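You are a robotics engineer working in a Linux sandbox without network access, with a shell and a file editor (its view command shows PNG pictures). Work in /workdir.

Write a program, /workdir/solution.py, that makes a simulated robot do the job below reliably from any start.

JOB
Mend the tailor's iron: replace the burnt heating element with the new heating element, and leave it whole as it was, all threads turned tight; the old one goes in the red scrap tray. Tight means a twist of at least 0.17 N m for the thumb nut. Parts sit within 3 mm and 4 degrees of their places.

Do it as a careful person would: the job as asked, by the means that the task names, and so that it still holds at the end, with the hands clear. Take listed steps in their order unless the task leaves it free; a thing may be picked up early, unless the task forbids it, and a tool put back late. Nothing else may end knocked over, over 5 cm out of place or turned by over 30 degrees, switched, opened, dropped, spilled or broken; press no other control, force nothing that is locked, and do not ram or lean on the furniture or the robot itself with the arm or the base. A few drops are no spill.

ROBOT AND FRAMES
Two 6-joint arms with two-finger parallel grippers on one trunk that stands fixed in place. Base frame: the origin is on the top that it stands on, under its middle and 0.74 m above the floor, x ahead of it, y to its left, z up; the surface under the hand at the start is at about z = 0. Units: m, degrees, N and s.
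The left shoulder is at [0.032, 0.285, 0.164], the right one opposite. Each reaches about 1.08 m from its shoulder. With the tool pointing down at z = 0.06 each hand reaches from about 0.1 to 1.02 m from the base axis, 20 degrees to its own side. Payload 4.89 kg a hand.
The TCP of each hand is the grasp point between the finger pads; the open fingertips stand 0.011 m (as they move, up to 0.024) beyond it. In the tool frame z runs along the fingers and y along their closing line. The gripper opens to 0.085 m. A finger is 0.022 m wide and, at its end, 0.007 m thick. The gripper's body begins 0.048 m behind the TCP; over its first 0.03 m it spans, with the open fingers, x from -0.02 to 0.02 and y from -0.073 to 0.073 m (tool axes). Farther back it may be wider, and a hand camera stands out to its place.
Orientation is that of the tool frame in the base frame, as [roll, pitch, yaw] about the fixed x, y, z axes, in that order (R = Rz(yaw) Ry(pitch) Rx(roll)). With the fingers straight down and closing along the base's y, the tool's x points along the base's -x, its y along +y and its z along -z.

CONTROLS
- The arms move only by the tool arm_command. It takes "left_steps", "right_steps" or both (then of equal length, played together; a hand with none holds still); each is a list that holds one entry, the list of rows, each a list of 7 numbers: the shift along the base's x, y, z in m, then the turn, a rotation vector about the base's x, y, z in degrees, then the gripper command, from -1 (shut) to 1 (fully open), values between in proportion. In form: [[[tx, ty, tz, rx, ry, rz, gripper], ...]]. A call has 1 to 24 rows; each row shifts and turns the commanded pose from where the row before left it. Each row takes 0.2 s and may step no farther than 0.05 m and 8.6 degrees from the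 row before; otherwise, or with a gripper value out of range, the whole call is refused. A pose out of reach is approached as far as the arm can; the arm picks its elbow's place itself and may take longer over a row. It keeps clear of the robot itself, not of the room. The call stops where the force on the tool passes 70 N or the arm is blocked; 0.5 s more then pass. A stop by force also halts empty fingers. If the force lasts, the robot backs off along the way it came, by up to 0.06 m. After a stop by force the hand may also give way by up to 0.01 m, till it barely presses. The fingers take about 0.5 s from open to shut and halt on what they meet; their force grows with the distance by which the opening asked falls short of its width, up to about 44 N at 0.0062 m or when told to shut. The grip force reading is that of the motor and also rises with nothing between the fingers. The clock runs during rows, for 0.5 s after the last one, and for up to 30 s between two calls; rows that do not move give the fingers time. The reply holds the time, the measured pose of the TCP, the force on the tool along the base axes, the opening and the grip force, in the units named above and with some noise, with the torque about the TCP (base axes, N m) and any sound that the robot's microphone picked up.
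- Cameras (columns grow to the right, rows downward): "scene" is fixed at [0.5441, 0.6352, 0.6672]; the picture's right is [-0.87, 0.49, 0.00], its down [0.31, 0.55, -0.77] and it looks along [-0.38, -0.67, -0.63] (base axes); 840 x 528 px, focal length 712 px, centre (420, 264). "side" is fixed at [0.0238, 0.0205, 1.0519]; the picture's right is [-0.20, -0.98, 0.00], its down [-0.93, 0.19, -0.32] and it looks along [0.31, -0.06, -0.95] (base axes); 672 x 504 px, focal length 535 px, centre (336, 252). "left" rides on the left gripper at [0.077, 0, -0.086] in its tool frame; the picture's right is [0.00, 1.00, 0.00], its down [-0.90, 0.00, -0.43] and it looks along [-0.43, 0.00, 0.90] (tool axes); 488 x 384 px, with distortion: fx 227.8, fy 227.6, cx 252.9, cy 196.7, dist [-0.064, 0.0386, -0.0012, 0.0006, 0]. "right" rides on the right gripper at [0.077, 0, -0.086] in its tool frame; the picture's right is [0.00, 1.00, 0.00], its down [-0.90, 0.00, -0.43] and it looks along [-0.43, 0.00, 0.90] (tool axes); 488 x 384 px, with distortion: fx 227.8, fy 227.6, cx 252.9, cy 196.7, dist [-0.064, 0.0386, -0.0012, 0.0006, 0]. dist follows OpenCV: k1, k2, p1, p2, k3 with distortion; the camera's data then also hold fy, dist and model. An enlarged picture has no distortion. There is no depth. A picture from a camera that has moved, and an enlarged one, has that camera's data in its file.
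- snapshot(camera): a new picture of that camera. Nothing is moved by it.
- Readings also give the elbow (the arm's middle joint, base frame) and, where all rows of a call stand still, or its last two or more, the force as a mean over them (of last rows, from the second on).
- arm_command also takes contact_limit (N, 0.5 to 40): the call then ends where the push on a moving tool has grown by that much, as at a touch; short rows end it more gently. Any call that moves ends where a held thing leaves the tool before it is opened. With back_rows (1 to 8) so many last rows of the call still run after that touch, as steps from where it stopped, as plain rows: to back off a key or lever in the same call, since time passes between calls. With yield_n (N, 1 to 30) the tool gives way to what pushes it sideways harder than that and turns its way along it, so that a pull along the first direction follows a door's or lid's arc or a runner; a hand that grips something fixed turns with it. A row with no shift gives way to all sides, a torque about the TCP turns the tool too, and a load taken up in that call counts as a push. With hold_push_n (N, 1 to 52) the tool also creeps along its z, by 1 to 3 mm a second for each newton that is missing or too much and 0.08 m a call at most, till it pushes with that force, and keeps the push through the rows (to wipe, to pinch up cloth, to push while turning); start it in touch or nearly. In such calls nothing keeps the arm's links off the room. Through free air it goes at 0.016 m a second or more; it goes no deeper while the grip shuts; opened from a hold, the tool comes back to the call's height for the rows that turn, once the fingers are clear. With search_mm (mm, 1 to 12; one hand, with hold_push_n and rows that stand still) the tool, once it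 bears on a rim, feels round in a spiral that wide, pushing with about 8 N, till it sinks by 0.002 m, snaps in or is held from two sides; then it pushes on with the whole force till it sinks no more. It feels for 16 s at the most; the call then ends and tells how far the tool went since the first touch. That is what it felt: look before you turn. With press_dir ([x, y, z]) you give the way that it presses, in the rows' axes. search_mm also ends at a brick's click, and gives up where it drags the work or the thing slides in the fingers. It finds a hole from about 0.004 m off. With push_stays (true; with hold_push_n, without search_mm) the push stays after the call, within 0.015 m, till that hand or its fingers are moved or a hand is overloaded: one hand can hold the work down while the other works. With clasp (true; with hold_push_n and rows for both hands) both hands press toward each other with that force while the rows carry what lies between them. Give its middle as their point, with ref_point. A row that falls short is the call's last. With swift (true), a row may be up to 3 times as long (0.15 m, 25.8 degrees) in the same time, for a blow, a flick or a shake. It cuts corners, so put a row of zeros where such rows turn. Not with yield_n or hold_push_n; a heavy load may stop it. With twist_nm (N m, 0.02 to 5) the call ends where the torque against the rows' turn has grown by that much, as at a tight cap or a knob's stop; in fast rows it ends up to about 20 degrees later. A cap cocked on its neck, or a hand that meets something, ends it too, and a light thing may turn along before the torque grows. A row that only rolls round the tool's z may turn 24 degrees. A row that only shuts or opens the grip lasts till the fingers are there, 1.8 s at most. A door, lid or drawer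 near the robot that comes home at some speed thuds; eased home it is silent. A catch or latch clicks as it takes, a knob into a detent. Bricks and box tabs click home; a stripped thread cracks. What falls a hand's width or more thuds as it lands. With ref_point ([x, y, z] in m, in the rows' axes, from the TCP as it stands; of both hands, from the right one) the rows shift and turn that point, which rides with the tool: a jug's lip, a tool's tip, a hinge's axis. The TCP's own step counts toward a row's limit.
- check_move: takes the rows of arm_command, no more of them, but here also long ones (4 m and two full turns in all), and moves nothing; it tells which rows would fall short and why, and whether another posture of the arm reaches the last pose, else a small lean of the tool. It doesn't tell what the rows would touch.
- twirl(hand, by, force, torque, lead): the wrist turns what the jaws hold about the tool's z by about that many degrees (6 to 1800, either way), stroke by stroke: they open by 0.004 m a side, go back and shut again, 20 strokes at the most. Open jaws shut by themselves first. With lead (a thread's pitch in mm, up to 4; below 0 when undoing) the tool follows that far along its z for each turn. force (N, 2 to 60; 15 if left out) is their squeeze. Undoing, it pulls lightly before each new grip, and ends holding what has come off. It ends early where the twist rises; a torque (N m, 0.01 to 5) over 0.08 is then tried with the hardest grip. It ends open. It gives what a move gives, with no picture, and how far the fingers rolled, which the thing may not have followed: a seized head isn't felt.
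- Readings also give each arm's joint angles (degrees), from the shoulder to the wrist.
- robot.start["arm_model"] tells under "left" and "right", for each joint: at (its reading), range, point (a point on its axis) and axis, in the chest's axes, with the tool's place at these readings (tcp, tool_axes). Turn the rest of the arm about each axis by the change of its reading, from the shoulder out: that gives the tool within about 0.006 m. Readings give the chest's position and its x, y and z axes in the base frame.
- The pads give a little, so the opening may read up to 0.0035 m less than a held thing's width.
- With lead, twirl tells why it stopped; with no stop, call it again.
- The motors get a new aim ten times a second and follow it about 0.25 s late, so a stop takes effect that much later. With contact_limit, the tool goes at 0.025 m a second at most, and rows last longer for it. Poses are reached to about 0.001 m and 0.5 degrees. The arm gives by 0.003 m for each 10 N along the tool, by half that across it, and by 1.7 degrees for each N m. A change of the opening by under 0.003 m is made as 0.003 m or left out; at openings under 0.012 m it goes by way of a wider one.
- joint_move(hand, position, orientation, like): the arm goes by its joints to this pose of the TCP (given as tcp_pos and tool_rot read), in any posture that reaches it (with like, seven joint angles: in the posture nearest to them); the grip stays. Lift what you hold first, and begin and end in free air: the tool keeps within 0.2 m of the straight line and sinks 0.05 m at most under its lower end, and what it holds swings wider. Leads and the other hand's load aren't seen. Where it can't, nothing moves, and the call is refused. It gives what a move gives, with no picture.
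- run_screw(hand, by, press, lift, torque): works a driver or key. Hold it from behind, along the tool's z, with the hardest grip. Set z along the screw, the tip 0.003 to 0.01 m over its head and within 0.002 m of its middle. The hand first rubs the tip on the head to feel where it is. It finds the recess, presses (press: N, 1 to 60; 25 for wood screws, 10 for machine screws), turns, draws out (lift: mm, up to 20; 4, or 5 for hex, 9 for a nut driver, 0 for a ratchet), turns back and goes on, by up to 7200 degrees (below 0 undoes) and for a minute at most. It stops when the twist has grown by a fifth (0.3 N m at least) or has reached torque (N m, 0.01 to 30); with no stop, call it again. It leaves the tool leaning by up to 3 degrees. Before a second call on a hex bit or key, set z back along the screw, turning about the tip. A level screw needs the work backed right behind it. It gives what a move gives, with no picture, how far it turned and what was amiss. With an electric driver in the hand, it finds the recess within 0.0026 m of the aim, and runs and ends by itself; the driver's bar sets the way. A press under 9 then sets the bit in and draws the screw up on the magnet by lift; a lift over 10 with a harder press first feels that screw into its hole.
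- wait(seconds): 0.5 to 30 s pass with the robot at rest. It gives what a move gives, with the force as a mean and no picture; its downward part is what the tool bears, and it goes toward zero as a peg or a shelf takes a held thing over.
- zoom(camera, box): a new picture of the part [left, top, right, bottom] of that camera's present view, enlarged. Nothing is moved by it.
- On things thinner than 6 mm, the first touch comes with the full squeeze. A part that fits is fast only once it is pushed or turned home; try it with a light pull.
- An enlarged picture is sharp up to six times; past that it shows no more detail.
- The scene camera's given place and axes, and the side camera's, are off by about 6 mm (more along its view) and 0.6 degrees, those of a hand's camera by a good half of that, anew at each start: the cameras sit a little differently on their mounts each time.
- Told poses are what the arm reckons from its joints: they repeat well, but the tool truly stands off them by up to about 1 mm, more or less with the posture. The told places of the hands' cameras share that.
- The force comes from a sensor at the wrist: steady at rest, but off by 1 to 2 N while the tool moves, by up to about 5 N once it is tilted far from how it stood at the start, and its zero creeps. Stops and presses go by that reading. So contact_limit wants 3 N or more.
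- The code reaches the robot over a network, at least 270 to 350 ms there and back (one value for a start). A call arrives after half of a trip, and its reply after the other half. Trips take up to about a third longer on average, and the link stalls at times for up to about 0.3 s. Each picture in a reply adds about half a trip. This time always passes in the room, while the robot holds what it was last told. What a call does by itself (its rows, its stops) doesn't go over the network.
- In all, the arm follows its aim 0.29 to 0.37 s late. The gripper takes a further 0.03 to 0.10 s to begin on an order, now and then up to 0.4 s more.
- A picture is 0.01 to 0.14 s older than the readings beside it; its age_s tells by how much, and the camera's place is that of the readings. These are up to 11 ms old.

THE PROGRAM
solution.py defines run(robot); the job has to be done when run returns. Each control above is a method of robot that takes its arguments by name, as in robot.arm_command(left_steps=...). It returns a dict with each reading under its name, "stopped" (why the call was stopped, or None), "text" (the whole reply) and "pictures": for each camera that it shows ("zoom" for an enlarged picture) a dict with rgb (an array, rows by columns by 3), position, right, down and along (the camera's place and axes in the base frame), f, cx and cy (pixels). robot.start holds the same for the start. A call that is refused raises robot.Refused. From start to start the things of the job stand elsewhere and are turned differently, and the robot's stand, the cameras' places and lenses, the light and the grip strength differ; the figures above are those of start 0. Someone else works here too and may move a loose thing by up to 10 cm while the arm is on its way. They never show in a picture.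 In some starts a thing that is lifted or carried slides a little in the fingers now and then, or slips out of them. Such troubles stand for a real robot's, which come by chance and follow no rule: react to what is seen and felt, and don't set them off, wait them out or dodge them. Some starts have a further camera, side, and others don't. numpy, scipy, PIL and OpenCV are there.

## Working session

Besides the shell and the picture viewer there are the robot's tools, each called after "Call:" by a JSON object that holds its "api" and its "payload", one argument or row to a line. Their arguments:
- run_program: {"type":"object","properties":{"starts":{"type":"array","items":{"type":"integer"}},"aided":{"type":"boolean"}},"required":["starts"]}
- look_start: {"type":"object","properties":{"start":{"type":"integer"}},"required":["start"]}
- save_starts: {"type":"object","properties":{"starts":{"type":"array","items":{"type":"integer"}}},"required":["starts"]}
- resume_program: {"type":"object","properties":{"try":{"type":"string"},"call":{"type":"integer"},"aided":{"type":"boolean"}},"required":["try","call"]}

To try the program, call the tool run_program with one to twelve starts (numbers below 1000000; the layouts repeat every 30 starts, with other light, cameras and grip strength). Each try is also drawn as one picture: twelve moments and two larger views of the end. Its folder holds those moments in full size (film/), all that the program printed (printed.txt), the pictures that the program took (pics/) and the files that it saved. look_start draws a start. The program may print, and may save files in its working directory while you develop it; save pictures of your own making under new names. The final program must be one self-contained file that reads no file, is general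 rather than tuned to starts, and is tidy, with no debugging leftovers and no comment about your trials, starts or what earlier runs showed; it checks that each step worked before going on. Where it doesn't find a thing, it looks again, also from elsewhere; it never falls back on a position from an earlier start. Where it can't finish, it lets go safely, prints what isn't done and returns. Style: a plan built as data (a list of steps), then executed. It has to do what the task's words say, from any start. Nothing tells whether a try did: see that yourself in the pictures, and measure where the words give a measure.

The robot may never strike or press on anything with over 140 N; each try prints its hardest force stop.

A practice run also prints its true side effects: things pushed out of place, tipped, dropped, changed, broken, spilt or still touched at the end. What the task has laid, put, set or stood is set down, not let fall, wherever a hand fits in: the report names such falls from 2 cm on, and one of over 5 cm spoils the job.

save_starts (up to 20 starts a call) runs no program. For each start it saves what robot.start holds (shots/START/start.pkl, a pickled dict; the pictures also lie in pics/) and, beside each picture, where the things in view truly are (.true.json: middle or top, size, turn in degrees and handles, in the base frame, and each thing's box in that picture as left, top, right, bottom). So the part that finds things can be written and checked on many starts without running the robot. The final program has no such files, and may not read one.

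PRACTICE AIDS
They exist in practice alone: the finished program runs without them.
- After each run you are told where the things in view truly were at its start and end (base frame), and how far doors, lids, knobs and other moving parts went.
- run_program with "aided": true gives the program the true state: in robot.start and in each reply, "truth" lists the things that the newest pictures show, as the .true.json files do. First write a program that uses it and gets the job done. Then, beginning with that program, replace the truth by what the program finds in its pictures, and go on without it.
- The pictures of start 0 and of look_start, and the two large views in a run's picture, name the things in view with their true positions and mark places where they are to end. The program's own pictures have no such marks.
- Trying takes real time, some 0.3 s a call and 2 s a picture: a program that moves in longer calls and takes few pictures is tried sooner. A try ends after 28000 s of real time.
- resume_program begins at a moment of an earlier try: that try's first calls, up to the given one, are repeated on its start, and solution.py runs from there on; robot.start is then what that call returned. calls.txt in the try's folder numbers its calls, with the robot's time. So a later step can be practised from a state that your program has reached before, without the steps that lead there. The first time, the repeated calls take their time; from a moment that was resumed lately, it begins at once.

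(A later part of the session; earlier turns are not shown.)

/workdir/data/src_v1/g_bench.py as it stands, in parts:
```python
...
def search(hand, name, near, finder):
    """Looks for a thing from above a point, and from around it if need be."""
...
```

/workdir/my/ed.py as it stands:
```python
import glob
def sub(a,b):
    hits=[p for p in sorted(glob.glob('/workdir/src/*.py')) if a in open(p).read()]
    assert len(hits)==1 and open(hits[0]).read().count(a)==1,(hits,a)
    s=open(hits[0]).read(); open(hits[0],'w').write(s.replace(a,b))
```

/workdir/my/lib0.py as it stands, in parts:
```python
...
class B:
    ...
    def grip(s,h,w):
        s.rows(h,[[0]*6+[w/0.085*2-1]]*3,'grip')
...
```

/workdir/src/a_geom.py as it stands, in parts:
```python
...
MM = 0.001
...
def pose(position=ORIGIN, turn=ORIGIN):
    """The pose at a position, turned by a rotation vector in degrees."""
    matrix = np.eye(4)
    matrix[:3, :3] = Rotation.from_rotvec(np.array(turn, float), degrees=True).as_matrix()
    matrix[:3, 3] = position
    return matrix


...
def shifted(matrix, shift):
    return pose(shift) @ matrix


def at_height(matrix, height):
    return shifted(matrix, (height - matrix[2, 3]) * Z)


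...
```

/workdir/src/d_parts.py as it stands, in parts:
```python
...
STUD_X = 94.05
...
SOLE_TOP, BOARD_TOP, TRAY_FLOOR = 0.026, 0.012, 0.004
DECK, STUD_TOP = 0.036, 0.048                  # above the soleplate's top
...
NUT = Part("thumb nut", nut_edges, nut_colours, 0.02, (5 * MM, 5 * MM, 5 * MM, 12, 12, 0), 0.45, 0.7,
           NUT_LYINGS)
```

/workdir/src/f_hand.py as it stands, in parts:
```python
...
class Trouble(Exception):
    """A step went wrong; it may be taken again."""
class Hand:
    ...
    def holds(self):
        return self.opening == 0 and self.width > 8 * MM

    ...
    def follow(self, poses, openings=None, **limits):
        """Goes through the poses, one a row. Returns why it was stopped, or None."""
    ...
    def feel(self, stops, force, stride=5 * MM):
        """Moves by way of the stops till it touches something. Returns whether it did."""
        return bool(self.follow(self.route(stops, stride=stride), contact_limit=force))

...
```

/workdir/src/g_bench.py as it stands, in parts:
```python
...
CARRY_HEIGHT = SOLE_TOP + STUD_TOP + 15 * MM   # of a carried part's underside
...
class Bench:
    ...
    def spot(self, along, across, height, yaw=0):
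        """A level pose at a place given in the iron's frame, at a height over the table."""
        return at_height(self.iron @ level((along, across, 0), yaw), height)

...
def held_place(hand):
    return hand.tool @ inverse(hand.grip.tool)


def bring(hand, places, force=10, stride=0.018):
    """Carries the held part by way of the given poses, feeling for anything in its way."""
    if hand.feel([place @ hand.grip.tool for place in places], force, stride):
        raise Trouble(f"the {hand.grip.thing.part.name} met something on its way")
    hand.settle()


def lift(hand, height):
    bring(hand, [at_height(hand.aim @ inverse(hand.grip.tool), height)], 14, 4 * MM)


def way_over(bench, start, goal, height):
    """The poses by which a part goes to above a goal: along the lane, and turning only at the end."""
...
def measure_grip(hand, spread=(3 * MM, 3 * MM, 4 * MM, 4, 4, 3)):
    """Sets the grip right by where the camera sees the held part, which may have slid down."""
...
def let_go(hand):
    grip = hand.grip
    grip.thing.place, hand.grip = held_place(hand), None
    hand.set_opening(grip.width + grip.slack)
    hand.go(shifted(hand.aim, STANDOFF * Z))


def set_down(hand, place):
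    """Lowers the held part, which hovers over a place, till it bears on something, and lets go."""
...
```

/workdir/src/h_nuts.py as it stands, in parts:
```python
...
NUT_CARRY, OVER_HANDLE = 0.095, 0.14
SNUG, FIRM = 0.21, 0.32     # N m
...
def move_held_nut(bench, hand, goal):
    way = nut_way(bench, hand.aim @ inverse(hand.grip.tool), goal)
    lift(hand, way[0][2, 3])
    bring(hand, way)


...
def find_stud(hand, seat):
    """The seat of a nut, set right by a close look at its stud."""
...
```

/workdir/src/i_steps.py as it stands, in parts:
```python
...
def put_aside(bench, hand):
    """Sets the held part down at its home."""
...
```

```bash
cd /workdir; python3 - <<'E'
import sys; sys.path.insert(0,'/workdir/my')
from ed import sub
sub('''    def set_opening(self, opening):''','''    def search(self):
        """Feels round in a spiral till the held part, which bears on a rim, sinks."""
        self.follow([self.aim] * 3, hold_push_n=6, search_mm=4)
        self.aim = self.tool

    def set_opening(self, opening):''')
sub('''    if score < 0.4:
        raise Trouble("the stud is not seen")
    return place
''','''    return place if score > 0.4 else seat
''')
sub('''    for aside in (0, 1.2, -1.2):
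        measure_grip(hand, (2 * MM, 1 * MM, 3 * MM, 0, 0, 0))
        bring(hand, [at_height(seat, NUT_CARRY)])
        goal = find_stud(hand, seat) @ pose(aside * MM * X)
        measure_grip(hand, (2 * MM, 1 * MM, 3 * MM, 0, 0, 0))
        bring(hand, [at_height(goal, NUT_CARRY), shifted(goal, 16 * MM * Z)], 4, 3 * MM)
        hand.feel([goal @ hand.grip.tool], 3, 1 * MM)
        if held_place(hand)[2, 3] < SOLE_TOP + STUD_TOP - 3 * MM:
            let_go(hand)
            return
        lift(hand, NUT_CARRY)
    move_held_nut(bench, hand, nut.home)
    set_down(hand, nut.home)
    raise Trouble("the thumb nut does not go over its stud")''','''    for _ in range(3):
        measure_grip(hand, (2 * MM, 1 * MM, 1.5 * MM, 0, 0, 0))
        bring(hand, [at_height(seat, NUT_CARRY)])
        goal = find_stud(hand, seat)
        bring(hand, [at_height(goal, NUT_CARRY - 5 * MM)], 4, 3 * MM)
        hand.feel([goal @ hand.grip.tool], 3, 1.2 * MM)
        if held_place(hand)[2, 3] > THREAD_TOP + 1.5 * MM:
            hand.search()
        if abs(held_place(hand)[2, 3] - THREAD_TOP) < 3 * MM:
            let_go(hand)
            return
        lift(hand, NUT_CARRY)
    raise Trouble("the thumb nut does not go over its stud")''')
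sub("SNUG, FIRM = 0.21, 0.32     # N m","THREAD_TOP = SOLE_TOP + DECK + 6 * MM\nSNUG, FIRM = 0.21, 0.32     # N m")
sub('''    on_studs = [bench.iron @ pose((x * MM, 0, DECK + rise * MM)) for x in (-STUD_X, STUD_X) for rise in (0, 6)]
''','''    on_studs = [bench.spot(x * MM, 0, height)
                for x, height in product((-STUD_X, STUD_X), (SOLE_TOP + DECK, THREAD_TOP))]
''')
sub('''def recover(hand):
    """Puts down what the fingers still hold, right where it is, and lifts the hand clear."""
    if hand.grip:
        hand.grip.thing.place, hand.grip = held_place(hand), None
    with suppress(Trouble):
        hand.set_opening(hand.opening)
''','''def take_home(bench, hand):
    """Sets the held part down at its home, turned as it is."""
    place, thing = held_place(hand), hand.grip.thing
    goal = shifted(place, (thing.home - place)[:3, 3])
    way = way_over(bench, place, goal, OVER_HANDLE if thing.part is NUT else CARRY_HEIGHT + 0.01)
    lift(hand, way[0][2, 3])
    bring(hand, way)
    set_down(hand, goal)


def recover(bench, hand):
    """Puts down what the fingers still hold, at its home or else where it is, and lifts the hand."""
    with suppress(Trouble):
        hand.set_opening(hand.opening)
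        if hand.grip and hand.holds():
            take_home(bench, hand)
    if hand.grip:
        hand.grip.thing.place, hand.grip = held_place(hand), None
    with suppress(Trouble):
''')
sub("recover(bench.hands[bench.working])","recover(bench, bench.hands[bench.working])")
sub("NUT_CARRY, OVER_HANDLE = 0.095, 0.14","NUT_CARRY = 0.095")
sub("HOVER = 0.152   ","OVER_HANDLE = 0.14                             # the same for a nut that passes the handle\nHOVER = 0.152   ")
sub('''        put_aside(bench, hand)
        raise Trouble(f"the {thing.part.name} does not go over the studs")''','''        raise Trouble(f"the {thing.part.name} does not go over the studs")''')
E
grep -n "recover\|take_home" src/*.py; sed -n '/===== 8/,/===== 11/p' runs/026_start28/log.txt | cut -c1-150 | sed -e 's/ T \[.*\] w/ w/'
```

```text
src/g_bench.py:163:def take_home(bench, hand):
src/g_bench.py:173:def recover(bench, hand):
src/g_bench.py:178:            take_home(bench, hand)
src/i_steps.py:260:                recover(bench, bench.hands[bench.working])
===== 8 take off the hood call 180 attempt 0
181 539.3 r 24 d [42.3, -116.5, 268.0] 110  -> [390.2, -366.0, 420.1] [-179.9, -0.2, 128.5] F [-0.5, 0.2, -0.7] w 0.0853 j6 37.
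182 541.8 r 8 d [19.7, -54.4, 0.0] 52  -> [409.4, -420.9, 420.1] [-179.9, -0.1, 179.9] F [-0.3, 0.0, -1.0] w 0.0853 j6 -22.5  
183 547.2 l 22 d [-118.7, -537.6, -50.2] 0  -> [293.3, -118.6, 369.9] [-179.7, -0.2, 179.7] F [-0.6, 0.4, 1.1] w 0.0853 j6 53.0
184 zoom {'camera': 'left', 'box': [0, 0, 488, 384]} 
   # refine hood [292.1, -119.5, 29.0] y-89.2 t1.6 s0.64 guess [292.1, -119.3, 28.6] y-89.2 t1.5
   # locate hood 1 hits
185 561.8 l 7 d [-0.6, -149.7, 0.0] 0  -> [292.8, -267.7, 369.5] [-179.9, -0.1, 179.7] F [-0.5, 0.8, 0.3] w 0.0853 j6 60.4  
186 zoom {'camera': 'left', 'box': [0, 0, 488, 384]} 
   # refine hood [289.9, -119.6, 31.5] y-90.5 t2.2 s0.63 guess [291.6, -119.8, 29.2] y-89.2 t1.8
   # locate hood 1 hits
187 check_move every row is in reach
188 581.1 l 20 d [-5.6, 154.4, -155.5] -90  -> [287.8, -113.3, 214.6] [179.0, 2.0, 89.8] F [-0.4, 0.4, 0.4] w 0.052 j6 -36.9  
189 zoom {'camera': 'left', 'box': [112, 50, 391, 270]} 
   # refine hood [291.0, -118.6, 26.2] y-89.7 t0.5 s0.84 guess [289.9, -119.6, 31.5] y-90.5 t2.2
190 583.4 l 3 d [4.2, -7.0, -5.2] 1  -> [292.1, -120.0, 209.5] [-179.8, -0.3, 90.2] F [-0.1, 0.3, 1.1] w 0.052 j6 -36.2  
191 588.6 l 21 d [-0.5, 0.8, -100.1] 0 {'contact_limit': 5} -> [291.9, -120.2, 109.5] [179.9, -0.7, 90.3] F [-0.3, 0.1, 0.8] w 
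192 590.7 l 2 d [0.0, 0.0, 0.0] 0  -> [291.4, -120.0, 109.8] [179.9, -0.7, 90.2] F [-1.3, 0.5, 1.9] w 0.0276 j6 -36.0  
193 595.0 l 17 d [0.0, 0.0, 64.2] 0 {'contact_limit': 14} -> [292.0, -119.9, 174.5] [179.9, -0.7, 90.2] F [-0.6, -0.2, -4.5] w 0.0
194 zoom {'camera': 'left', 'box': [40, 31, 465, 365]} [hood [292, -127, 140] -90 0] [burnt [291, -134, 38] -90 0]
   # refine hood [292.5, -118.5, 90.2] y-89.5 t0.6 s0.89 guess [292.1, -118.9, 91.5] y-89.8 t0.7
   # measure_grip hood moved [-0.4, 0.3, -1.3] y0.3 t0.4
195 613.2 l 24 d [66.3, 381.8, -0.6] 0 {'contact_limit': 10} -> [357.3, 261.3, 173.6] [179.6, -0.4, 90.2] F [-0.4, -0.3, -4.3] w
196 623.6 l 14 d [231.5, 2.0, 0.0] 0 {'contact_limit': 10} -> [589.0, 263.8, 173.4] [179.6, -0.4, 90.2] F [-0.9, -0.1, -4.7] w 
197 zoom {'camera': 'left', 'box': [42, 30, 464, 363]} [hood [589, 257, 139] -90 1]
   # refine hood [590.3, 264.7, 89.1] y-89.4 t0.6 s0.82 guess [589.9, 264.8, 89.1] y-89.5 t0.3
   # measure_grip hood moved [0.1, 0.4, -0.0] y0.1 t0.6
198 625.9 l 1 d [0.6, 0.1, -0.0] 0 {'contact_limit': 10} -> [589.8, 263.0, 172.9] [-179.7, -0.2, 90.2] F [-0.6, -0.1, -4.3] w 0.
199 630.6 l 19 d [-0.0, 0.5, -74.8] 0 {'contact_limit': 4} -> [589.9, 263.4, 99.2] [-179.7, -0.2, 90.2] F [-0.5, 0.1, -4.2] w 0
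200 634.0 l 18 d [0.0, 0.0, -26.0] 0 {'contact_limit': 3} -> [589.6, 263.8, 85.4] [-179.7, -0.2, 90.2] F [0.1, 0.0, -4.6] w 0.0
201 635.5 l 2 d [0.0, 0.0, 0.0] 0  -> [589.6, 263.9, 85.4] [-179.7, -0.2, 90.2] F [0.0, 0.0, 0.1] w 0.0524 j6 -87.3  
202 637.2 l 4 d [0.0, 0.0, 100.0] 0  -> [589.5, 263.7, 185.2] [-179.8, -0.2, 90.2] F [-0.1, -0.3, 0.0] w 0.0528 j6 -87.3  
203 zoom {'camera': 'left', 'box': [115, 50, 392, 269]} [hood [591, 257, 50] -90 0]
   # refine hood [591.4, 265.4, 0.1] y-89.1 t0.6 s0.91 guess [590.2, 264.8, 0.0] y-89.5 t0.0
===== 9 put the burnt element in the tray call 203 attempt 0
204 643.2 l 20 d [-216.3, -121.3, 184.7] 90  -> [373.6, 142.4, 369.8] [-179.9, -4.2, -179.9] F [-0.1, 0.2, 0.3] w 0.0853 j6 21.8
205 zoom {'camera': 'left', 'box': [0, 0, 488, 384]} 
   # locate_tray [356.8, 145.9, 0.0] y0.6 t0.0
206 647.1 l 12 d [-81.6, -260.3, 0.1] 0  -> [291.9, -117.2, 370.1] [180.0, 0.1, -179.9] F [0.2, 0.5, 0.2] w 0.0853 j6 53.6  
207 zoom {'camera': 'left', 'box': [0, 0, 488, 384]} 
   # refine burnt element [291.8, -117.8, 25.3] y-89.2 t0.9 s0.93 guess [291.8, -117.7, 25.3] y-89.2 t0.7
   # locate burnt element 1 hits
208 657.0 l 7 d [0.0, 149.8, -0.0] 0  -> [292.0, 32.8, 369.9] [-179.9, 0.1, -179.9] F [0.0, -0.2, 0.5] w 0.0853 j6 41.9  
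209 zoom {'camera': 'left', 'box': [0, 0, 488, 384]} 
   # refine burnt element [292.4, -117.7, 25.2] y-89.3 t0.5 s0.90 guess [292.5, -117.8, 24.7] y-89.3 t0.6
   # locate burnt element 1 hits
210 check_move every row is in reach
211 669.5 l 15 d [-0.5, -150.6, -215.7] 1  -> [291.1, -118.2, 154.0] [179.7, 0.4, -179.4] F [-0.3, 0.5, 0.6] w 0.0545 j6 54.4  
212 zoom {'camera': 'left', 'box': [91, 51, 413, 304]} 
   # refine burnt element [291.5, -118.6, 26.3] y-89.2 t0.4 s0.91 guess [292.4, -117.7, 25.2] y-89.3 t0.5
213 671.7 l 3 d [-0.7, -0.9, 1.2] 0  -> [290.5, -119.1, 155.3] [179.7, 0.4, -179.4] F [0.0, -0.4, 0.3] w 0.0545 j6 54.5  
214 676.8 l 21 d [0.7, 0.3, -100.0] 0 {'contact_limit': 5} -> [291.0, -119.3, 55.1] [179.7, 0.5, -178.9] F [-0.5, -0.1, 0.4] w 0.
215 678.9 l 2 d [0.0, 0.0, 0.0] 0  -> [290.7, -119.1, 55.2] [179.8, 0.4, -179.0] F [-1.1, 0.2, 1.4] w 0.036 j6 54.8  
216 683.0 l 16 d [0.0, 0.0, 63.7] 0 {'contact_limit': 14} -> [290.2, -119.1, 119.4] [179.8, 0.5, -179.0] F [0.3, 0.1, -1.6] w 0
217 zoom {'camera': 'left', 'box': [0, 0, 488, 384]} [burnt [290, -134, 102] -89 0]
   # refine burnt element [290.0, -118.7, 89.9] y-88.8 t0.5 s0.79 guess [290.5, -119.0, 90.4] y-89.0 t0.5
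   # measure_grip burnt element moved [-0.3, -0.5, -0.5] y0.2 t0.1
218 697.7 l 24 d [81.1, 264.5, -0.7] -35 {'contact_limit': 10} -> [372.7, 145.1, 118.3] [-179.8, 0.0, 146.1] F [-0.3, -0.3, -1.0] T [0.02, -0.04, 0.02
219 700.2 l 8 d [-0.5, -0.1, 0.0] -56 {'contact_limit': 10} -> [371.4, 144.7, 118.1] [-179.9, -0.1, 90.4] F [-0.5, -0.3, -1.4] w
220 zoom {'camera': 'left', 'box': [0, 0, 488, 384]} [burnt [356, 145, 101] -180 1]
   # refine burnt element [372.7, 145.4, 88.8] y-179.4 t0.6 s0.77 guess [371.7, 145.2, 88.6] y-179.4 t0.2
   # measure_grip burnt element moved [-1.0, -0.1, 0.3] y-0.1 t0.4
221 702.5 l 1 d [-1.1, 0.2, -0.1] 0 {'contact_limit': 10} -> [370.3, 145.6, 118.3] [179.7, 0.2, 90.5] F [-0.1, 0.2, -1.4] w 0.036
222 707.0 l 18 d [0.0, -0.1, -71.0] 0 {'contact_limit': 4} -> [370.4, 145.4, 48.5] [179.7, 0.2, 90.5] F [-0.7, 0.5, -0.6] w 0.03
223 710.3 l 18 d [0.0, 0.0, -26.0] 0 {'contact_limit': 3} -> [370.6, 145.2, 33.8] [179.7, 0.2, 90.5] F [0.0, 0.2, -0.6] w 0.036 j
224 712.1 l 2 d [0.0, 0.0, 0.0] 0  -> [370.6, 145.2, 33.6] [179.7, 0.2, 90.5] F [-0.6, -0.2, 0.6] w 0.0545 j6 -66.9  
225 713.8 l 4 d [0.0, 0.0, 100.0] 0  -> [370.0, 145.4, 134.0] [179.7, 0.2, 90.5] F [-0.1, -0.5, -0.2] w 0.0545 j6 -66.8  
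226 zoom {'camera': 'left', 'box': [93, 49, 414, 302]} [burnt [355, 146, 16] -180 0]
   # refine burnt element [371.6, 145.6, 3.3] y-179.2 t0.1 s0.92 guess [371.8, 146.0, 4.0] y-179.4 t0.0
227 719.7 l 21 d [3.2, -2.8, 236.1] 90  -> [373.7, 142.7, 369.3] [-179.9, -4.1, -179.9] F [-0.6, 0.0, -0.2] w 0.0853 j6 21.9  
228 zoom {'camera': 'left', 'box': [0, 0, 488, 384]} 
   # locate_tray [356.9, 145.8, 0.0] y0.5 t0.0
229 721.9 l 3 d [19.0, 2.9, 0.3] 0  -> [392.7, 146.1, 369.6] [179.9, -2.7, -179.9] F [-0.2, -0.4, 0.2] w 0.0853 j6 20.9  
230 zoom {'camera': 'left', 'box': [0, 0, 488, 384]} 
   # refine burnt element [371.6, 146.6, 4.1] y-179.2 t0.7 s0.94 guess [371.6, 146.6, 4.2] y-179.2 t0.6
   # locate burnt element 1 hits
231 730.4 l 8 d [47.7, 149.8, 0.2] 0  -> [440.8, 295.5, 370.1] [-179.8, -8.7, -179.9] F [-0.2, -0.5, 0.1] w 0.0853 j6 -1.3  
232 zoom {'camera': 'left', 'box': [0, 0, 488, 384]} [valve [345, 470, 27] -90 0] [valve [345, 540, 31] -90 0]
   # refine burnt element [372.5, 146.7, 3.3] y-179.1 t0.3 s0.87 guess [372.5, 146.7, 3.3] y-179.1 t0.3
   # locate burnt element 1 hits
===== 10 put in the new element call 232 attempt 0
233 739.9 l 8 d [-30.5, 124.4, 50.0] 0  -> [410.7, 420.0, 419.8] [-179.8, 0.0, -180.0] F [-0.4, -0.1, 0.4] w 0.0853 j6 -22.6  
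234 741.8 r 5 d [22.0, 2.8, -50.0] 0  -> [431.1, -417.6, 369.6] [179.9, -14.7, 179.9] F [-1.3, -1.6, -0.7] w 0.0853 j6 -17.2  
235 zoom {'camera': 'right', 'box': [0, 0, 488, 384]} 
   # locate new element 0 hits
236 752.7 r 8 d [-31.5, 170.0, 0.2] 0  -> [400.0, -248.2, 370.5] [-179.7, -11.0, 180.0] F [-0.4, -1.1, -0.8] w 0.0853 j6 5.6  
237 zoom {'camera': 'right', 'box': [0, 0, 488, 384]} 
   # locate new element 0 hits
238 762.4 r 14 d [1.6, -339.8, -0.2] 0  -> [402.0, -587.7, 369.9] [179.9, -10.9, 180.0] F [-0.5, -0.3, -0.9] w 0.0853 j6 -41.4  
239 zoom {'camera': 'right', 'box': [0, 0, 488, 384]} 
   # locate new element 0 hits
240 771.9 r 9 d [98.0, 170.1, 0.0] 0  -> [499.4, -417.9, 369.8] [-179.9, -2.1, -180.0] F [-0.3, -0.8, -1.3] w 0.0853 j6 -17.1  
241 zoom {'camera': 'right', 'box': [0, 0, 488, 384]} 
   # locate new element 0 hits
242 781.4 r 8 d [-179.6, 0.8, 0.1] 0  -> [319.8, -416.6, 370.0] [-179.9, -15.1, -179.9] F [-0.1, -1.4, -1.1] w 0.0853 j6 -23.2  
243 zoom {'camera': 'right', 'box': [0, 0, 488, 384]} 
   # refine new element [247.6, -398.5, 14.5] y-87.8 t11.0 s0.94 guess [247.7, -398.7, 15.6] y-87.8 t11.5
   # locate new element 1 hits
244 790.9 r 8 d [-51.5, 152.2, 0.0] 0  -> [268.3, -264.9, 369.9] [-179.9, -15.1, -179.9] F [0.1, -1.1, -1.1] w 0.0853 j6 4.4  
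245 zoom {'camera': 'right', 'box': [0, 0, 488, 384]} 
   # refine new element [247.0, -398.1, 11.8] y-87.8 t10.6 s0.95 guess [247.0, -398.1, 11.7] y-87.8 t10.4
   # locate new element 1 hits
246 check_move right hand would fall short: row 3, 4, 5, 6, 7, 8, 9, 10 (row 3: the arm would meet the robot's body; short by 0.031 m and 6.0 degrees;
247 check_move right hand would fall short: row 4, 5, 6, 7, 8, 9, 10, 11 (row 4: the arm would meet the robot's body; short by 0.024 m and 16.0 degree
248 check_move right hand would fall short: row 3, 4, 5, 6, 7, 8, 9, 10 (row 3: the arm would meet the robot's body; short by 0.047 m and 31.0 degrees
249 check_move right hand would fall short: row 7 (row 7: the arm would meet the robot's body; short by 0.031 m and 0.0 degrees; another posture of th
250 check_move right hand would fall short: row 6, 7, 8, 9 (row 6: the arm would meet the robot's body; short by 0.02 m and 0.0 degrees; another postu
251 check_move right hand would fall short: row 4, 5, 6, 7, 8, 9, 10, 11, 12, 13, 14, 15 (row 4: the arm would meet the robot's body; short by 0.012 m
252 check_move every row is in reach
253 802.6 r 13 d [35.0, 147.1, -180.0] 0  -> [303.1, -117.4, 189.2] [180.0, -29.9, -179.4] F [-0.3, -1.7, -1.7] w 0.0853 j6 20.1 
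254 zoom {'camera': 'right', 'box': [126, 124, 380, 324]} 
   # measure_studs [290.7, -118.8, 26.0] y-90.1 t0.0
255 808.8 r 23 d [-17.6, -278.8, -50.5] 2  -> [284.9, -397.0, 139.6] [-179.9, -19.4, -177.9] F [-0.6, -1.3, -0.9] w 0.0545 j6 -
256 zoom {'camera': 'right', 'box': [97, 52, 411, 299]} 
   # refine new element [247.0, -399.2, 10.5] y-87.7 t11.6 s0.93 guess [247.0, -398.1, 11.8] y-87.8 t10.6
257 811.1 r 3 d [-1.9, -0.8, 12.7] 0  -> [283.8, -397.2, 152.3] [180.0, -18.4, -177.9] F [-0.1, -1.1, -0.5] w 0.0545 j6 -22.5  
258 816.7 r 23 d [-31.7, -1.5, -108.5] 0 {'contact_limit': 5} -> [251.1, -399.3, 44.8] [180.0, -18.4, -177.9] F [-0.2, -0.9, -1.1] T [0.13, 0.03, -0.0
259 819.2 r 2 d [0.0, 0.0, 0.0] 0  -> [251.0, -399.4, 44.9] [-179.9, -18.4, -178.0] F [-0.3, -1.1, -0.7] w 0.036 j6 -25.6  
260 824.9 r 24 d [0.0, 0.0, 94.7] 0 {'contact_limit': 14} -> [250.9, -399.1, 138.2] [-179.9, -18.4, -178.0] F [0.0, -1.5, -3.7] w
261 826.4 r 3 d [0.0, 0.0, 11.8] 0 {'contact_limit': 14} -> [251.2, -399.2, 150.4] [-179.9, -18.4, -178.0] F [-1.3, -1.2, -3.4] T [0.15, -0.09, -0.03]
262 zoom {'camera': 'right', 'box': [0, 0, 488, 384]} [new [245, -415, 128] -88 12]
   # refine new element [247.0, -400.3, 115.2] y-87.6 t11.8 s0.81 guess [246.3, -399.4, 117.3] y-88.0 t11.6
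   # measure_grip new element moved [0.9, 0.2, -2.2] y0.3 t0.3
263 841.7 r 21 d [50.4, 281.1, -27.6] -3 {'contact_limit': 10} -> [301.9, -118.1, 122.7] [-179.8, -29.7, 179.3] F [-1.3, -2.3, -2.7] T [0.28, -0.08, -
264 zoom {'camera': 'right', 'box': [0, 0, 488, 384]} [new [290, -133, 102] -90 1]
   # refine new element [290.4, -118.6, 89.7] y-90.5 t0.3 s0.87 guess [290.8, -119.0, 89.0] y-90.3 t0.5
   # measure_grip new element moved [-0.3, -0.4, 0.7] y-0.2 t0.3
265 844.3 r 2 d [0.3, -0.3, -8.7] 0 {'contact_limit': 10} -> [301.5, -117.9, 113.8] [179.9, -30.1, 179.9] F [-0.3, -2.1, -2.8] w
266 850.0 r 24 d [0.2, -0.1, -47.9] 0 {'contact_limit': 8} -> [301.6, -118.1, 65.8] [179.9, -30.1, 179.9] F [-1.2, -1.3, -2.9] T [0.13, -0.06, -0.05] 
267 852.0 r 7 d [0.1, -0.0, -14.0] 0 {'contact_limit': 8} -> [301.8, -118.1, 59.0] [179.7, -30.1, 180.0] F [-0.6, -2.2, -1.5] w 0
268 zoom {'camera': 'right', 'box': [0, 0, 488, 384]} [new [290, -133, 38] -90 0]
   # refine new element [290.5, -118.4, 25.6] y-89.9 t0.1 s0.75 guess [290.1, -118.5, 26.0] y-90.0 t0.3
   # measure_grip new element moved [-0.1, 0.4, -0.4] y0.1 t0.3
269 854.8 r 2 d [0.0, 0.0, 0.0] 0  -> [301.7, -118.1, 59.0] [179.7, -30.1, 180.0] F [-1.0, -2.3, -1.5] w 0.0545 j6 20.3  
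270 856.6 r 4 d [0.0, 0.0, 100.0] 0  -> [301.0, -118.3, 158.9] [-179.9, -30.1, 179.8] F [-0.9, -1.6, -2.1] w 0.0545 j6 20.6  
271 zoom {'camera': 'right', 'box': [103, 109, 403, 345]} 
   # refine new element [290.8, -118.4, 25.7] y-90.0 t0.2 s0.85 guess [290.7, -118.8, 26.0] y-90.1 t0.0
===== 11 put on the hood call 271 attempt 0
```

```bash
cd /workdir; ls; ls src my; wc -l src/*.py; df -h /workdir | tail -1
```

```text
data
my
pics
runs
shots
solution.py
src
start0
my:
a.png
b.png
build.sh
cal0.py
cal1.py
debug.py
det1.py
det2.py
det3.py
dev.py
e.py
e1.py
ed.py
ext1.py
ext2.py
ext3.py
ext4.py
ext5.py
g0I.npy
g0fix.npy
keep.sh
lib0.py
mask.py
mont.py
pic.py
resume.sh
scene_a.png
side_a.png
side_b.png
t1.py
t3.py
t5.py
tab.py
vt.py
x_search.py

src:
a_geom.py
b_fit.py
c_curves.py
d_parts.py
e_find.py
f_hand.py
g_bench.py
h_nuts.py
i_steps.py
  105 src/a_geom.py
  142 src/b_fit.py
   86 src/c_curves.py
  147 src/d_parts.py
  141 src/e_find.py
  147 src/f_hand.py
  186 src/g_bench.py
  284 src/h_nuts.py
  272 src/i_steps.py
 1510 total
/dev/vda        252G  2.4G   79G   3% /
```

```bash
cd /workdir; cat src/a_*.py src/b_*.py src/c_*.py
```

```text
"""Mends the tailor's iron: takes it apart, swaps the heating element and screws it together again.

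Parts are found by laying edge models on the pictures of the hands' cameras, which are first
calibrated on the iron itself. PLAN lists the steps. Each step begins by finding its part, wherever
that lies, and ends by checking its result, so a step that goes wrong is simply taken again.
"""
from contextlib import suppress
from dataclasses import dataclass, field, replace
from functools import cache, partial
from itertools import combinations_with_replacement, product
from typing import Callable

import cv2
import numpy as np
from scipy.spatial.transform import Rotation

MM = 0.001
X, Y, Z = np.eye(3)
ORIGIN = np.zeros(3)
OPEN = 0.085


# ------------------------------------------------------------------ poses (4 x 4 matrices)

def pose(position=ORIGIN, turn=ORIGIN):
    """The pose at a position, turned by a rotation vector in degrees."""
    matrix = np.eye(4)
    matrix[:3, :3] = Rotation.from_rotvec(np.array(turn, float), degrees=True).as_matrix()
    matrix[:3, 3] = position
    return matrix


def level(position, yaw):
    return pose(position, yaw * Z)


def tool_down(position, yaw, lean=0.0):
    """A tool that points down, its camera toward the yaw, its fingers leaning toward the camera."""
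    return level(position, yaw) @ pose(turn=180 * X) @ pose(turn=lean * Y)


def inverse(matrix):
    return np.linalg.inv(matrix)


def carry(matrix, points):
    return np.asarray(points, float) @ matrix[:3, :3].T + matrix[:3, 3]


def shifted(matrix, shift):
    return pose(shift) @ matrix


def at_height(matrix, height):
    return shifted(matrix, (height - matrix[2, 3]) * Z)


def backed(tool, distance):
    return tool @ pose(-distance * Z)


def turn_between(start, end):
    return Rotation.from_matrix(end[:3, :3] @ start[:3, :3].T).as_rotvec(degrees=True)


def gap(first, second):
    """How far two poses lie apart, in metres and in degrees."""
    return np.linalg.norm(first[:3, 3] - second[:3, 3]), np.linalg.norm(turn_between(first, second))


def flat_gap(first, second):
    """How far two poses lie apart as seen from above."""
    return np.linalg.norm((first - second)[:2, 3])


def yaw_of(matrix):
    return np.degrees(np.arctan2(matrix[1, 0], matrix[0, 0]))


def tilt_of(matrix):
    return np.degrees(np.arccos(np.clip(matrix[2, 2], -1, 1)))


def heading(yaw):
    return np.array([np.cos(np.radians(yaw)), np.sin(np.radians(yaw)), 0.0])


def wrap(angle):
    return (angle + 180) % 360 - 180


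def unit(vectors):
    return vectors / np.maximum(np.linalg.norm(vectors, axis=-1, keepdims=True), 1e-12)


def blend(start, end, share):
    turned = pose(turn=share * turn_between(start, end)) @ shifted(start, -start[:3, 3])
    return shifted(turned, start[:3, 3] + share * (end - start)[:3, 3])


def nearest_on(way, place):
    """The pose on a way of poses that lies nearest to a pose."""
    poses = [blend(start, end, share) for start, end in zip(way, way[1:])
             for share in np.linspace(0, 1, 21)]
    return min(poses, key=lambda other: np.dot(gap(other, place), (1, 0.2 * MM)))


# ------------------------------------------------------------------ pictures and edge fitting

class View:
    """An undistorted picture of a hand's camera, with its colour gradients."""

    def __init__(self, picture, lens_fix, opening, table_colour=None):
        self.told = camera_pose(picture)
        self.camera = self.told @ lens_fix
        self.focal = picture["f"]
        self.centre = np.array([picture["cx"], picture["cy"]]) - 0.5
        self.opening = opening
        self.rgb = np.asarray(picture["rgb"], np.float32)
        self.size = np.array(self.rgb.shape[1::-1])
        self.smooth = cv2.GaussianBlur(np.sqrt(self.rgb + 10), (0, 0), 0.7)
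        self.slopes = slopes_of(self.smooth)
        self.grain = max(np.median(np.linalg.norm(self.slopes[0], axis=2)), 0.02)
        self.table_colour = table_colour
        if table_colour is None:
            self.table_colour = np.median(self.rgb[:self.size[1] * 2 // 3], axis=(0, 1)) + 1

    def pixels(self, points):
        """Where points given in the camera's frame show."""
        return self.centre + self.focal * points[..., :2] / np.maximum(points[..., 2:], 1e-4)

    def project(self, points):
        return self.pixels(carry(inverse(self.camera), points))

    def shows(self, pixels):
        """Which pixels lie in the picture and are not taken up by the hand's own fingers."""
        inside = np.all((pixels > 2) & (pixels < self.size - 3), axis=-1)
        across, down = np.moveaxis((pixels - self.centre) / self.focal, -1, 0)
        across, half = np.abs(across), self.opening / 2
        tips = 0.06 + 41 * half ** 2
        outer = 7.6 * half + 0.15 + 0.6 * (down - tips) + 2.0 * np.maximum(down - 0.33, 0)
        fingers = (down > tips) & (across < outer) & (across > 7.3 * half - 0.005)
        return inside & ~fingers & (down < 0.62)

    def tinted(self, tint, points):
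        """Which points of a grid show with a colour that, against the table's, passes the test."""
        pixels = self.project(points)
        return tint(sample(self.rgb, pixels) / self.table_colour) & self.shows(pixels)

    def nearest_edges(self, pixels, normals, signs, reach):
        """Per pixel: the offset along its normal to the best edge within reach, and its merit."""
        offsets = np.arange(-np.ceil(2 * reach) - 1, np.ceil(2 * reach) + 2) / 2
        grid = pixels[:, None] + offsets[None, :, None] * normals[:, None]
        slopes = [sample(slope, grid) for slope in self.slopes]
        strength, merit, rising = edginess(slopes, normals.T[..., None, None], self.grain)
        merit = (merit * (rising * signs[:, None] >= 0))[:, 1:-1]
        before, here, after = strength[:, :-2], strength[:, 1:-1], strength[:, 2:]
        merit *= (here >= before) & (here > after)
        best = np.argmax(merit * np.exp(-(offsets[1:-1] / reach) ** 2), axis=1)
        rows = np.arange(len(best))
        before, here, after, merit = (values[rows, best] for values in (before, here, after, merit))
        fine = 0.25 * (after - before) / np.maximum(2 * here - before - after, 1e-6)
        return offsets[best + 1] + np.clip(fine, -0.25, 0.25), merit


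def camera_pose(picture):
    matrix = pose(picture["position"])
    axes = np.stack([picture["right"], picture["down"], picture["along"]], axis=1)
    matrix[:3, :3] = Rotation.from_matrix(axes).as_matrix()
    return matrix


def sample(image, pixels):
    grid = np.clip(pixels, -1e4, 1e4).astype(np.float32)
    return cv2.remap(image, grid[..., 0], grid[..., 1], cv2.INTER_LINEAR,
                     borderMode=cv2.BORDER_REPLICATE)


def slopes_of(image):
    return [cv2.Sobel(image, cv2.CV_32F, *axis) / 8 for axis in ((1, 0), (0, 1))]


def edginess(slopes, normal, grain):
    """The colour slope along a normal, how clearly it is an edge (0 to 1), and if it brightens."""
    across = slopes[0] * normal[0] + slopes[1] * normal[1]
    along = slopes[1] * normal[0] - slopes[0] * normal[1]
    strength = np.linalg.norm(across, axis=2)
    clear = np.maximum(strength - 1.2 * np.linalg.norm(along, axis=2) - grain, 0)
    return strength, clear / (clear + 6 * grain), np.sign(across.sum(axis=2))


def match(view, model, placing, reach):
    """Pairs the model's visible edge points with edges of the picture."""
    edges = model(inverse(placing)[:3, 3])
    points = carry(placing, edges[:, :3])
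    pixels = view.pixels(points)
    ahead = unit(view.pixels(points + 1e-4 * edges[:, 3:6] @ placing[:3, :3].T) - pixels)
    seen = view.shows(pixels) & (points[:, 2] > 0.02)
    if seen.sum() < 8:
        return edges[:0, :3], pixels[:0], pixels[:0], np.zeros(0)
    normals = np.stack([ahead[seen, 1], -ahead[seen, 0]], axis=1)
    reach = np.clip(reach * view.focal / np.median(points[seen, 2]), 1.5, 40)
    offsets, merit = view.nearest_edges(pixels[seen], normals, edges[seen, 6], reach)
    return edges[seen, :3], pixels[seen] + offsets[:, None] * normals, normals, merit


def fit(terms, spread, reach):
    """Finds the parameters that lay edge models on the pictures' edges.

    A term is (view, model, placing): model(eye) lists edge points, and placing(parameters) is the
    model's pose in the camera's frame. spread tells how far each parameter may lie from zero.
    Returns the parameters and the share of the edge points that found their edge.
    """
    spread = np.array(spread, float)
    scaled = np.zeros(len(spread))
    identity = np.eye(len(spread))

    def misses(values, pairs):
        return np.concatenate([
            np.sum((view.pixels(carry(placing(values * spread), points)) - found) * normals, axis=1)
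            for (view, _, placing), (points, found, normals, _) in zip(terms, pairs)])

    for near in np.geomspace(reach, 0.5 * MM, 9):
        pairs = [match(view, model, placing(scaled * spread), near) for view, model, placing in terms]
        merit = np.concatenate([pair[3] for pair in pairs])
        if np.count_nonzero(merit) < 12:
            return scaled * spread, 0.0
        miss = misses(scaled, pairs)
        slopes = np.stack([misses(scaled + row / 1e3, pairs) - miss for row in identity], axis=1) * 1e3
        step = np.zeros(len(spread))
        for _ in range(6):
            rest = miss + slopes @ step
            scale = max(0.4, 2.5 * np.median(np.abs(rest[merit > 0])))
            weighted = slopes.T * (merit / (1 + (rest / scale) ** 2) ** 2 / (2 * scale) ** 2)
            step = -np.linalg.solve(weighted @ slopes + identity, weighted @ miss + scaled)
        scaled += step
    sharp = np.concatenate([np.full(len(pair[3]), max(0.7, view.focal / 450))
                            for (view, _, _), pair in zip(terms, pairs)])
    return scaled * spread, float(np.mean((np.abs(rest) < sharp) * np.minimum(3 * merit, 1)))


def fit_pose(views, model, guess, spread, reach):
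    """Refines a pose; spread gives the shifts along its own axes (m), then the turns (degrees)."""
    terms = [(view, model, lambda p, seen=inverse(view.camera) @ guess: seen @ pose(p[:3], p[3:]))
             for view in views]
    values, score = fit(terms, spread, reach)
    return guess @ pose(values[:3], values[3:]), score

# ------------------------------------------------------------------ edge models of the parts
# A model lists rows of (point, tangent, sign) for an eye in the part's frame. Outlines run
# anticlockwise; sign is 1 where the inside is the brighter, -1 where the darker, else 0.

def polyline(corners, spacing=2.0, sign=0, closed=False):
    """Edge points along corners given in millimetres."""
    corners = np.array(corners, float)
    if closed:
        corners = np.vstack([corners, corners[:1]])
    legs = np.diff(corners, axis=0)
    ends = np.cumsum(np.linalg.norm(legs, axis=1))
    count = max(round(ends[-1] / spacing), 1)
    places = (np.arange(count) + 0.5) * ends[-1] / count
    leg = np.searchsorted(ends, places)
    tangents = unit(legs)[leg]
    points = corners[leg + 1] - (ends[leg] - places)[:, None] * tangents
    return np.column_stack([points * MM, tangents, np.full(count, sign)])


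def ring(x, z, radius, count=24, sign=0):
    angles = np.arange(count) * 2 * np.pi / count
    cos, sin = np.cos(angles), np.sin(angles)
    points = np.column_stack([x + radius * cos, radius * sin, np.full(count, z)])
    return np.column_stack([points * MM, -sin, cos, np.zeros(count), np.full(count, sign)])


def rectangle(x0, x1, half, z, spacing=2.0, sign=0):
    return polyline([(x0, -half, z), (x1, -half, z), (x1, half, z), (x0, half, z)], spacing, sign, True)


def mirrored(stations, z, spacing=2.0, sign=0):
    """The outline through (x, half width) stations from heel to tip."""
    side = [(x, -half, z) for x, half in stations]
    return polyline(side + [(x, -y, z) for x, y, _ in side[::-1]], spacing, sign, True)


def faces(edges, eye):
    """Which points of an outline have their outer wall turned toward the eye."""
    return np.sum(np.cross(edges[:, 3:6], Z) * (eye - edges[:, :3]), axis=1) > 0


def widened(outline, outward, upward):
    edges = outline.copy()
    edges[:, :3] += (outward * np.cross(edges[:, 3:6], Z) + upward * Z) * MM
    return edges


def moved(model, shift, eye):
    edges = model(eye - np.array(shift) * MM)
    edges[:, :3] += np.array(shift) * MM
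    return edges


def clear_of(edges, eye, low, high):
    """The edge points that a box (corners in millimetres) does not hide from the eye."""
    rays = eye - edges[:, :3]
    rays[np.abs(rays) < 1e-9] = 1e-9
    first, second = ((np.array(corner) * MM - edges[:, :3]) / rays for corner in (low, high))
    enter, leave = np.minimum(first, second).max(axis=1), np.maximum(first, second).min(axis=1)
    return edges[(enter > leave) | (leave < 0)]


def flanks(start, end, radius, eye, spacing=2.0):
    """The two contour lines of a cylinder between two points given in millimetres."""
    start, end = np.array(start, float), np.array(end, float)
    axis = unit(end - start)
    away = eye / MM - start
    away -= axis * (away @ axis)
    near = min(radius / max(np.linalg.norm(away), 1e-6), 1.0)
    sideways = np.sqrt(1 - near ** 2) * np.cross(axis, unit(away))
    offsets = [radius * (near * unit(away) + side * sideways) for side in (1, -1)]
    return np.vstack([polyline([start + offset, end + offset], spacing) for offset in offsets])



def drum(low, high, radius, count, sign, eye):
    """The outer contour of a cylinder about z."""
    rims = ring(0, low, radius, count), ring(0, high, radius, count)
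    caps_show = eye[2] < low * MM, eye[2] > high * MM
    edges = np.vstack([*(rim[faces(rim, eye) != shows] for rim, shows in zip(rims, caps_show)),
                       flanks((0, 0, low), (0, 0, high), radius, eye, 2 * np.pi * radius / count)])
    inward = (low + high) / 2 * MM * Z - edges[:, :3]
    winding = np.sum(np.cross(edges[:, 3:6], inward) * (eye - edges[:, :3]), axis=1)
    edges[:, 6] = sign * np.sign(winding)
    return edges
```

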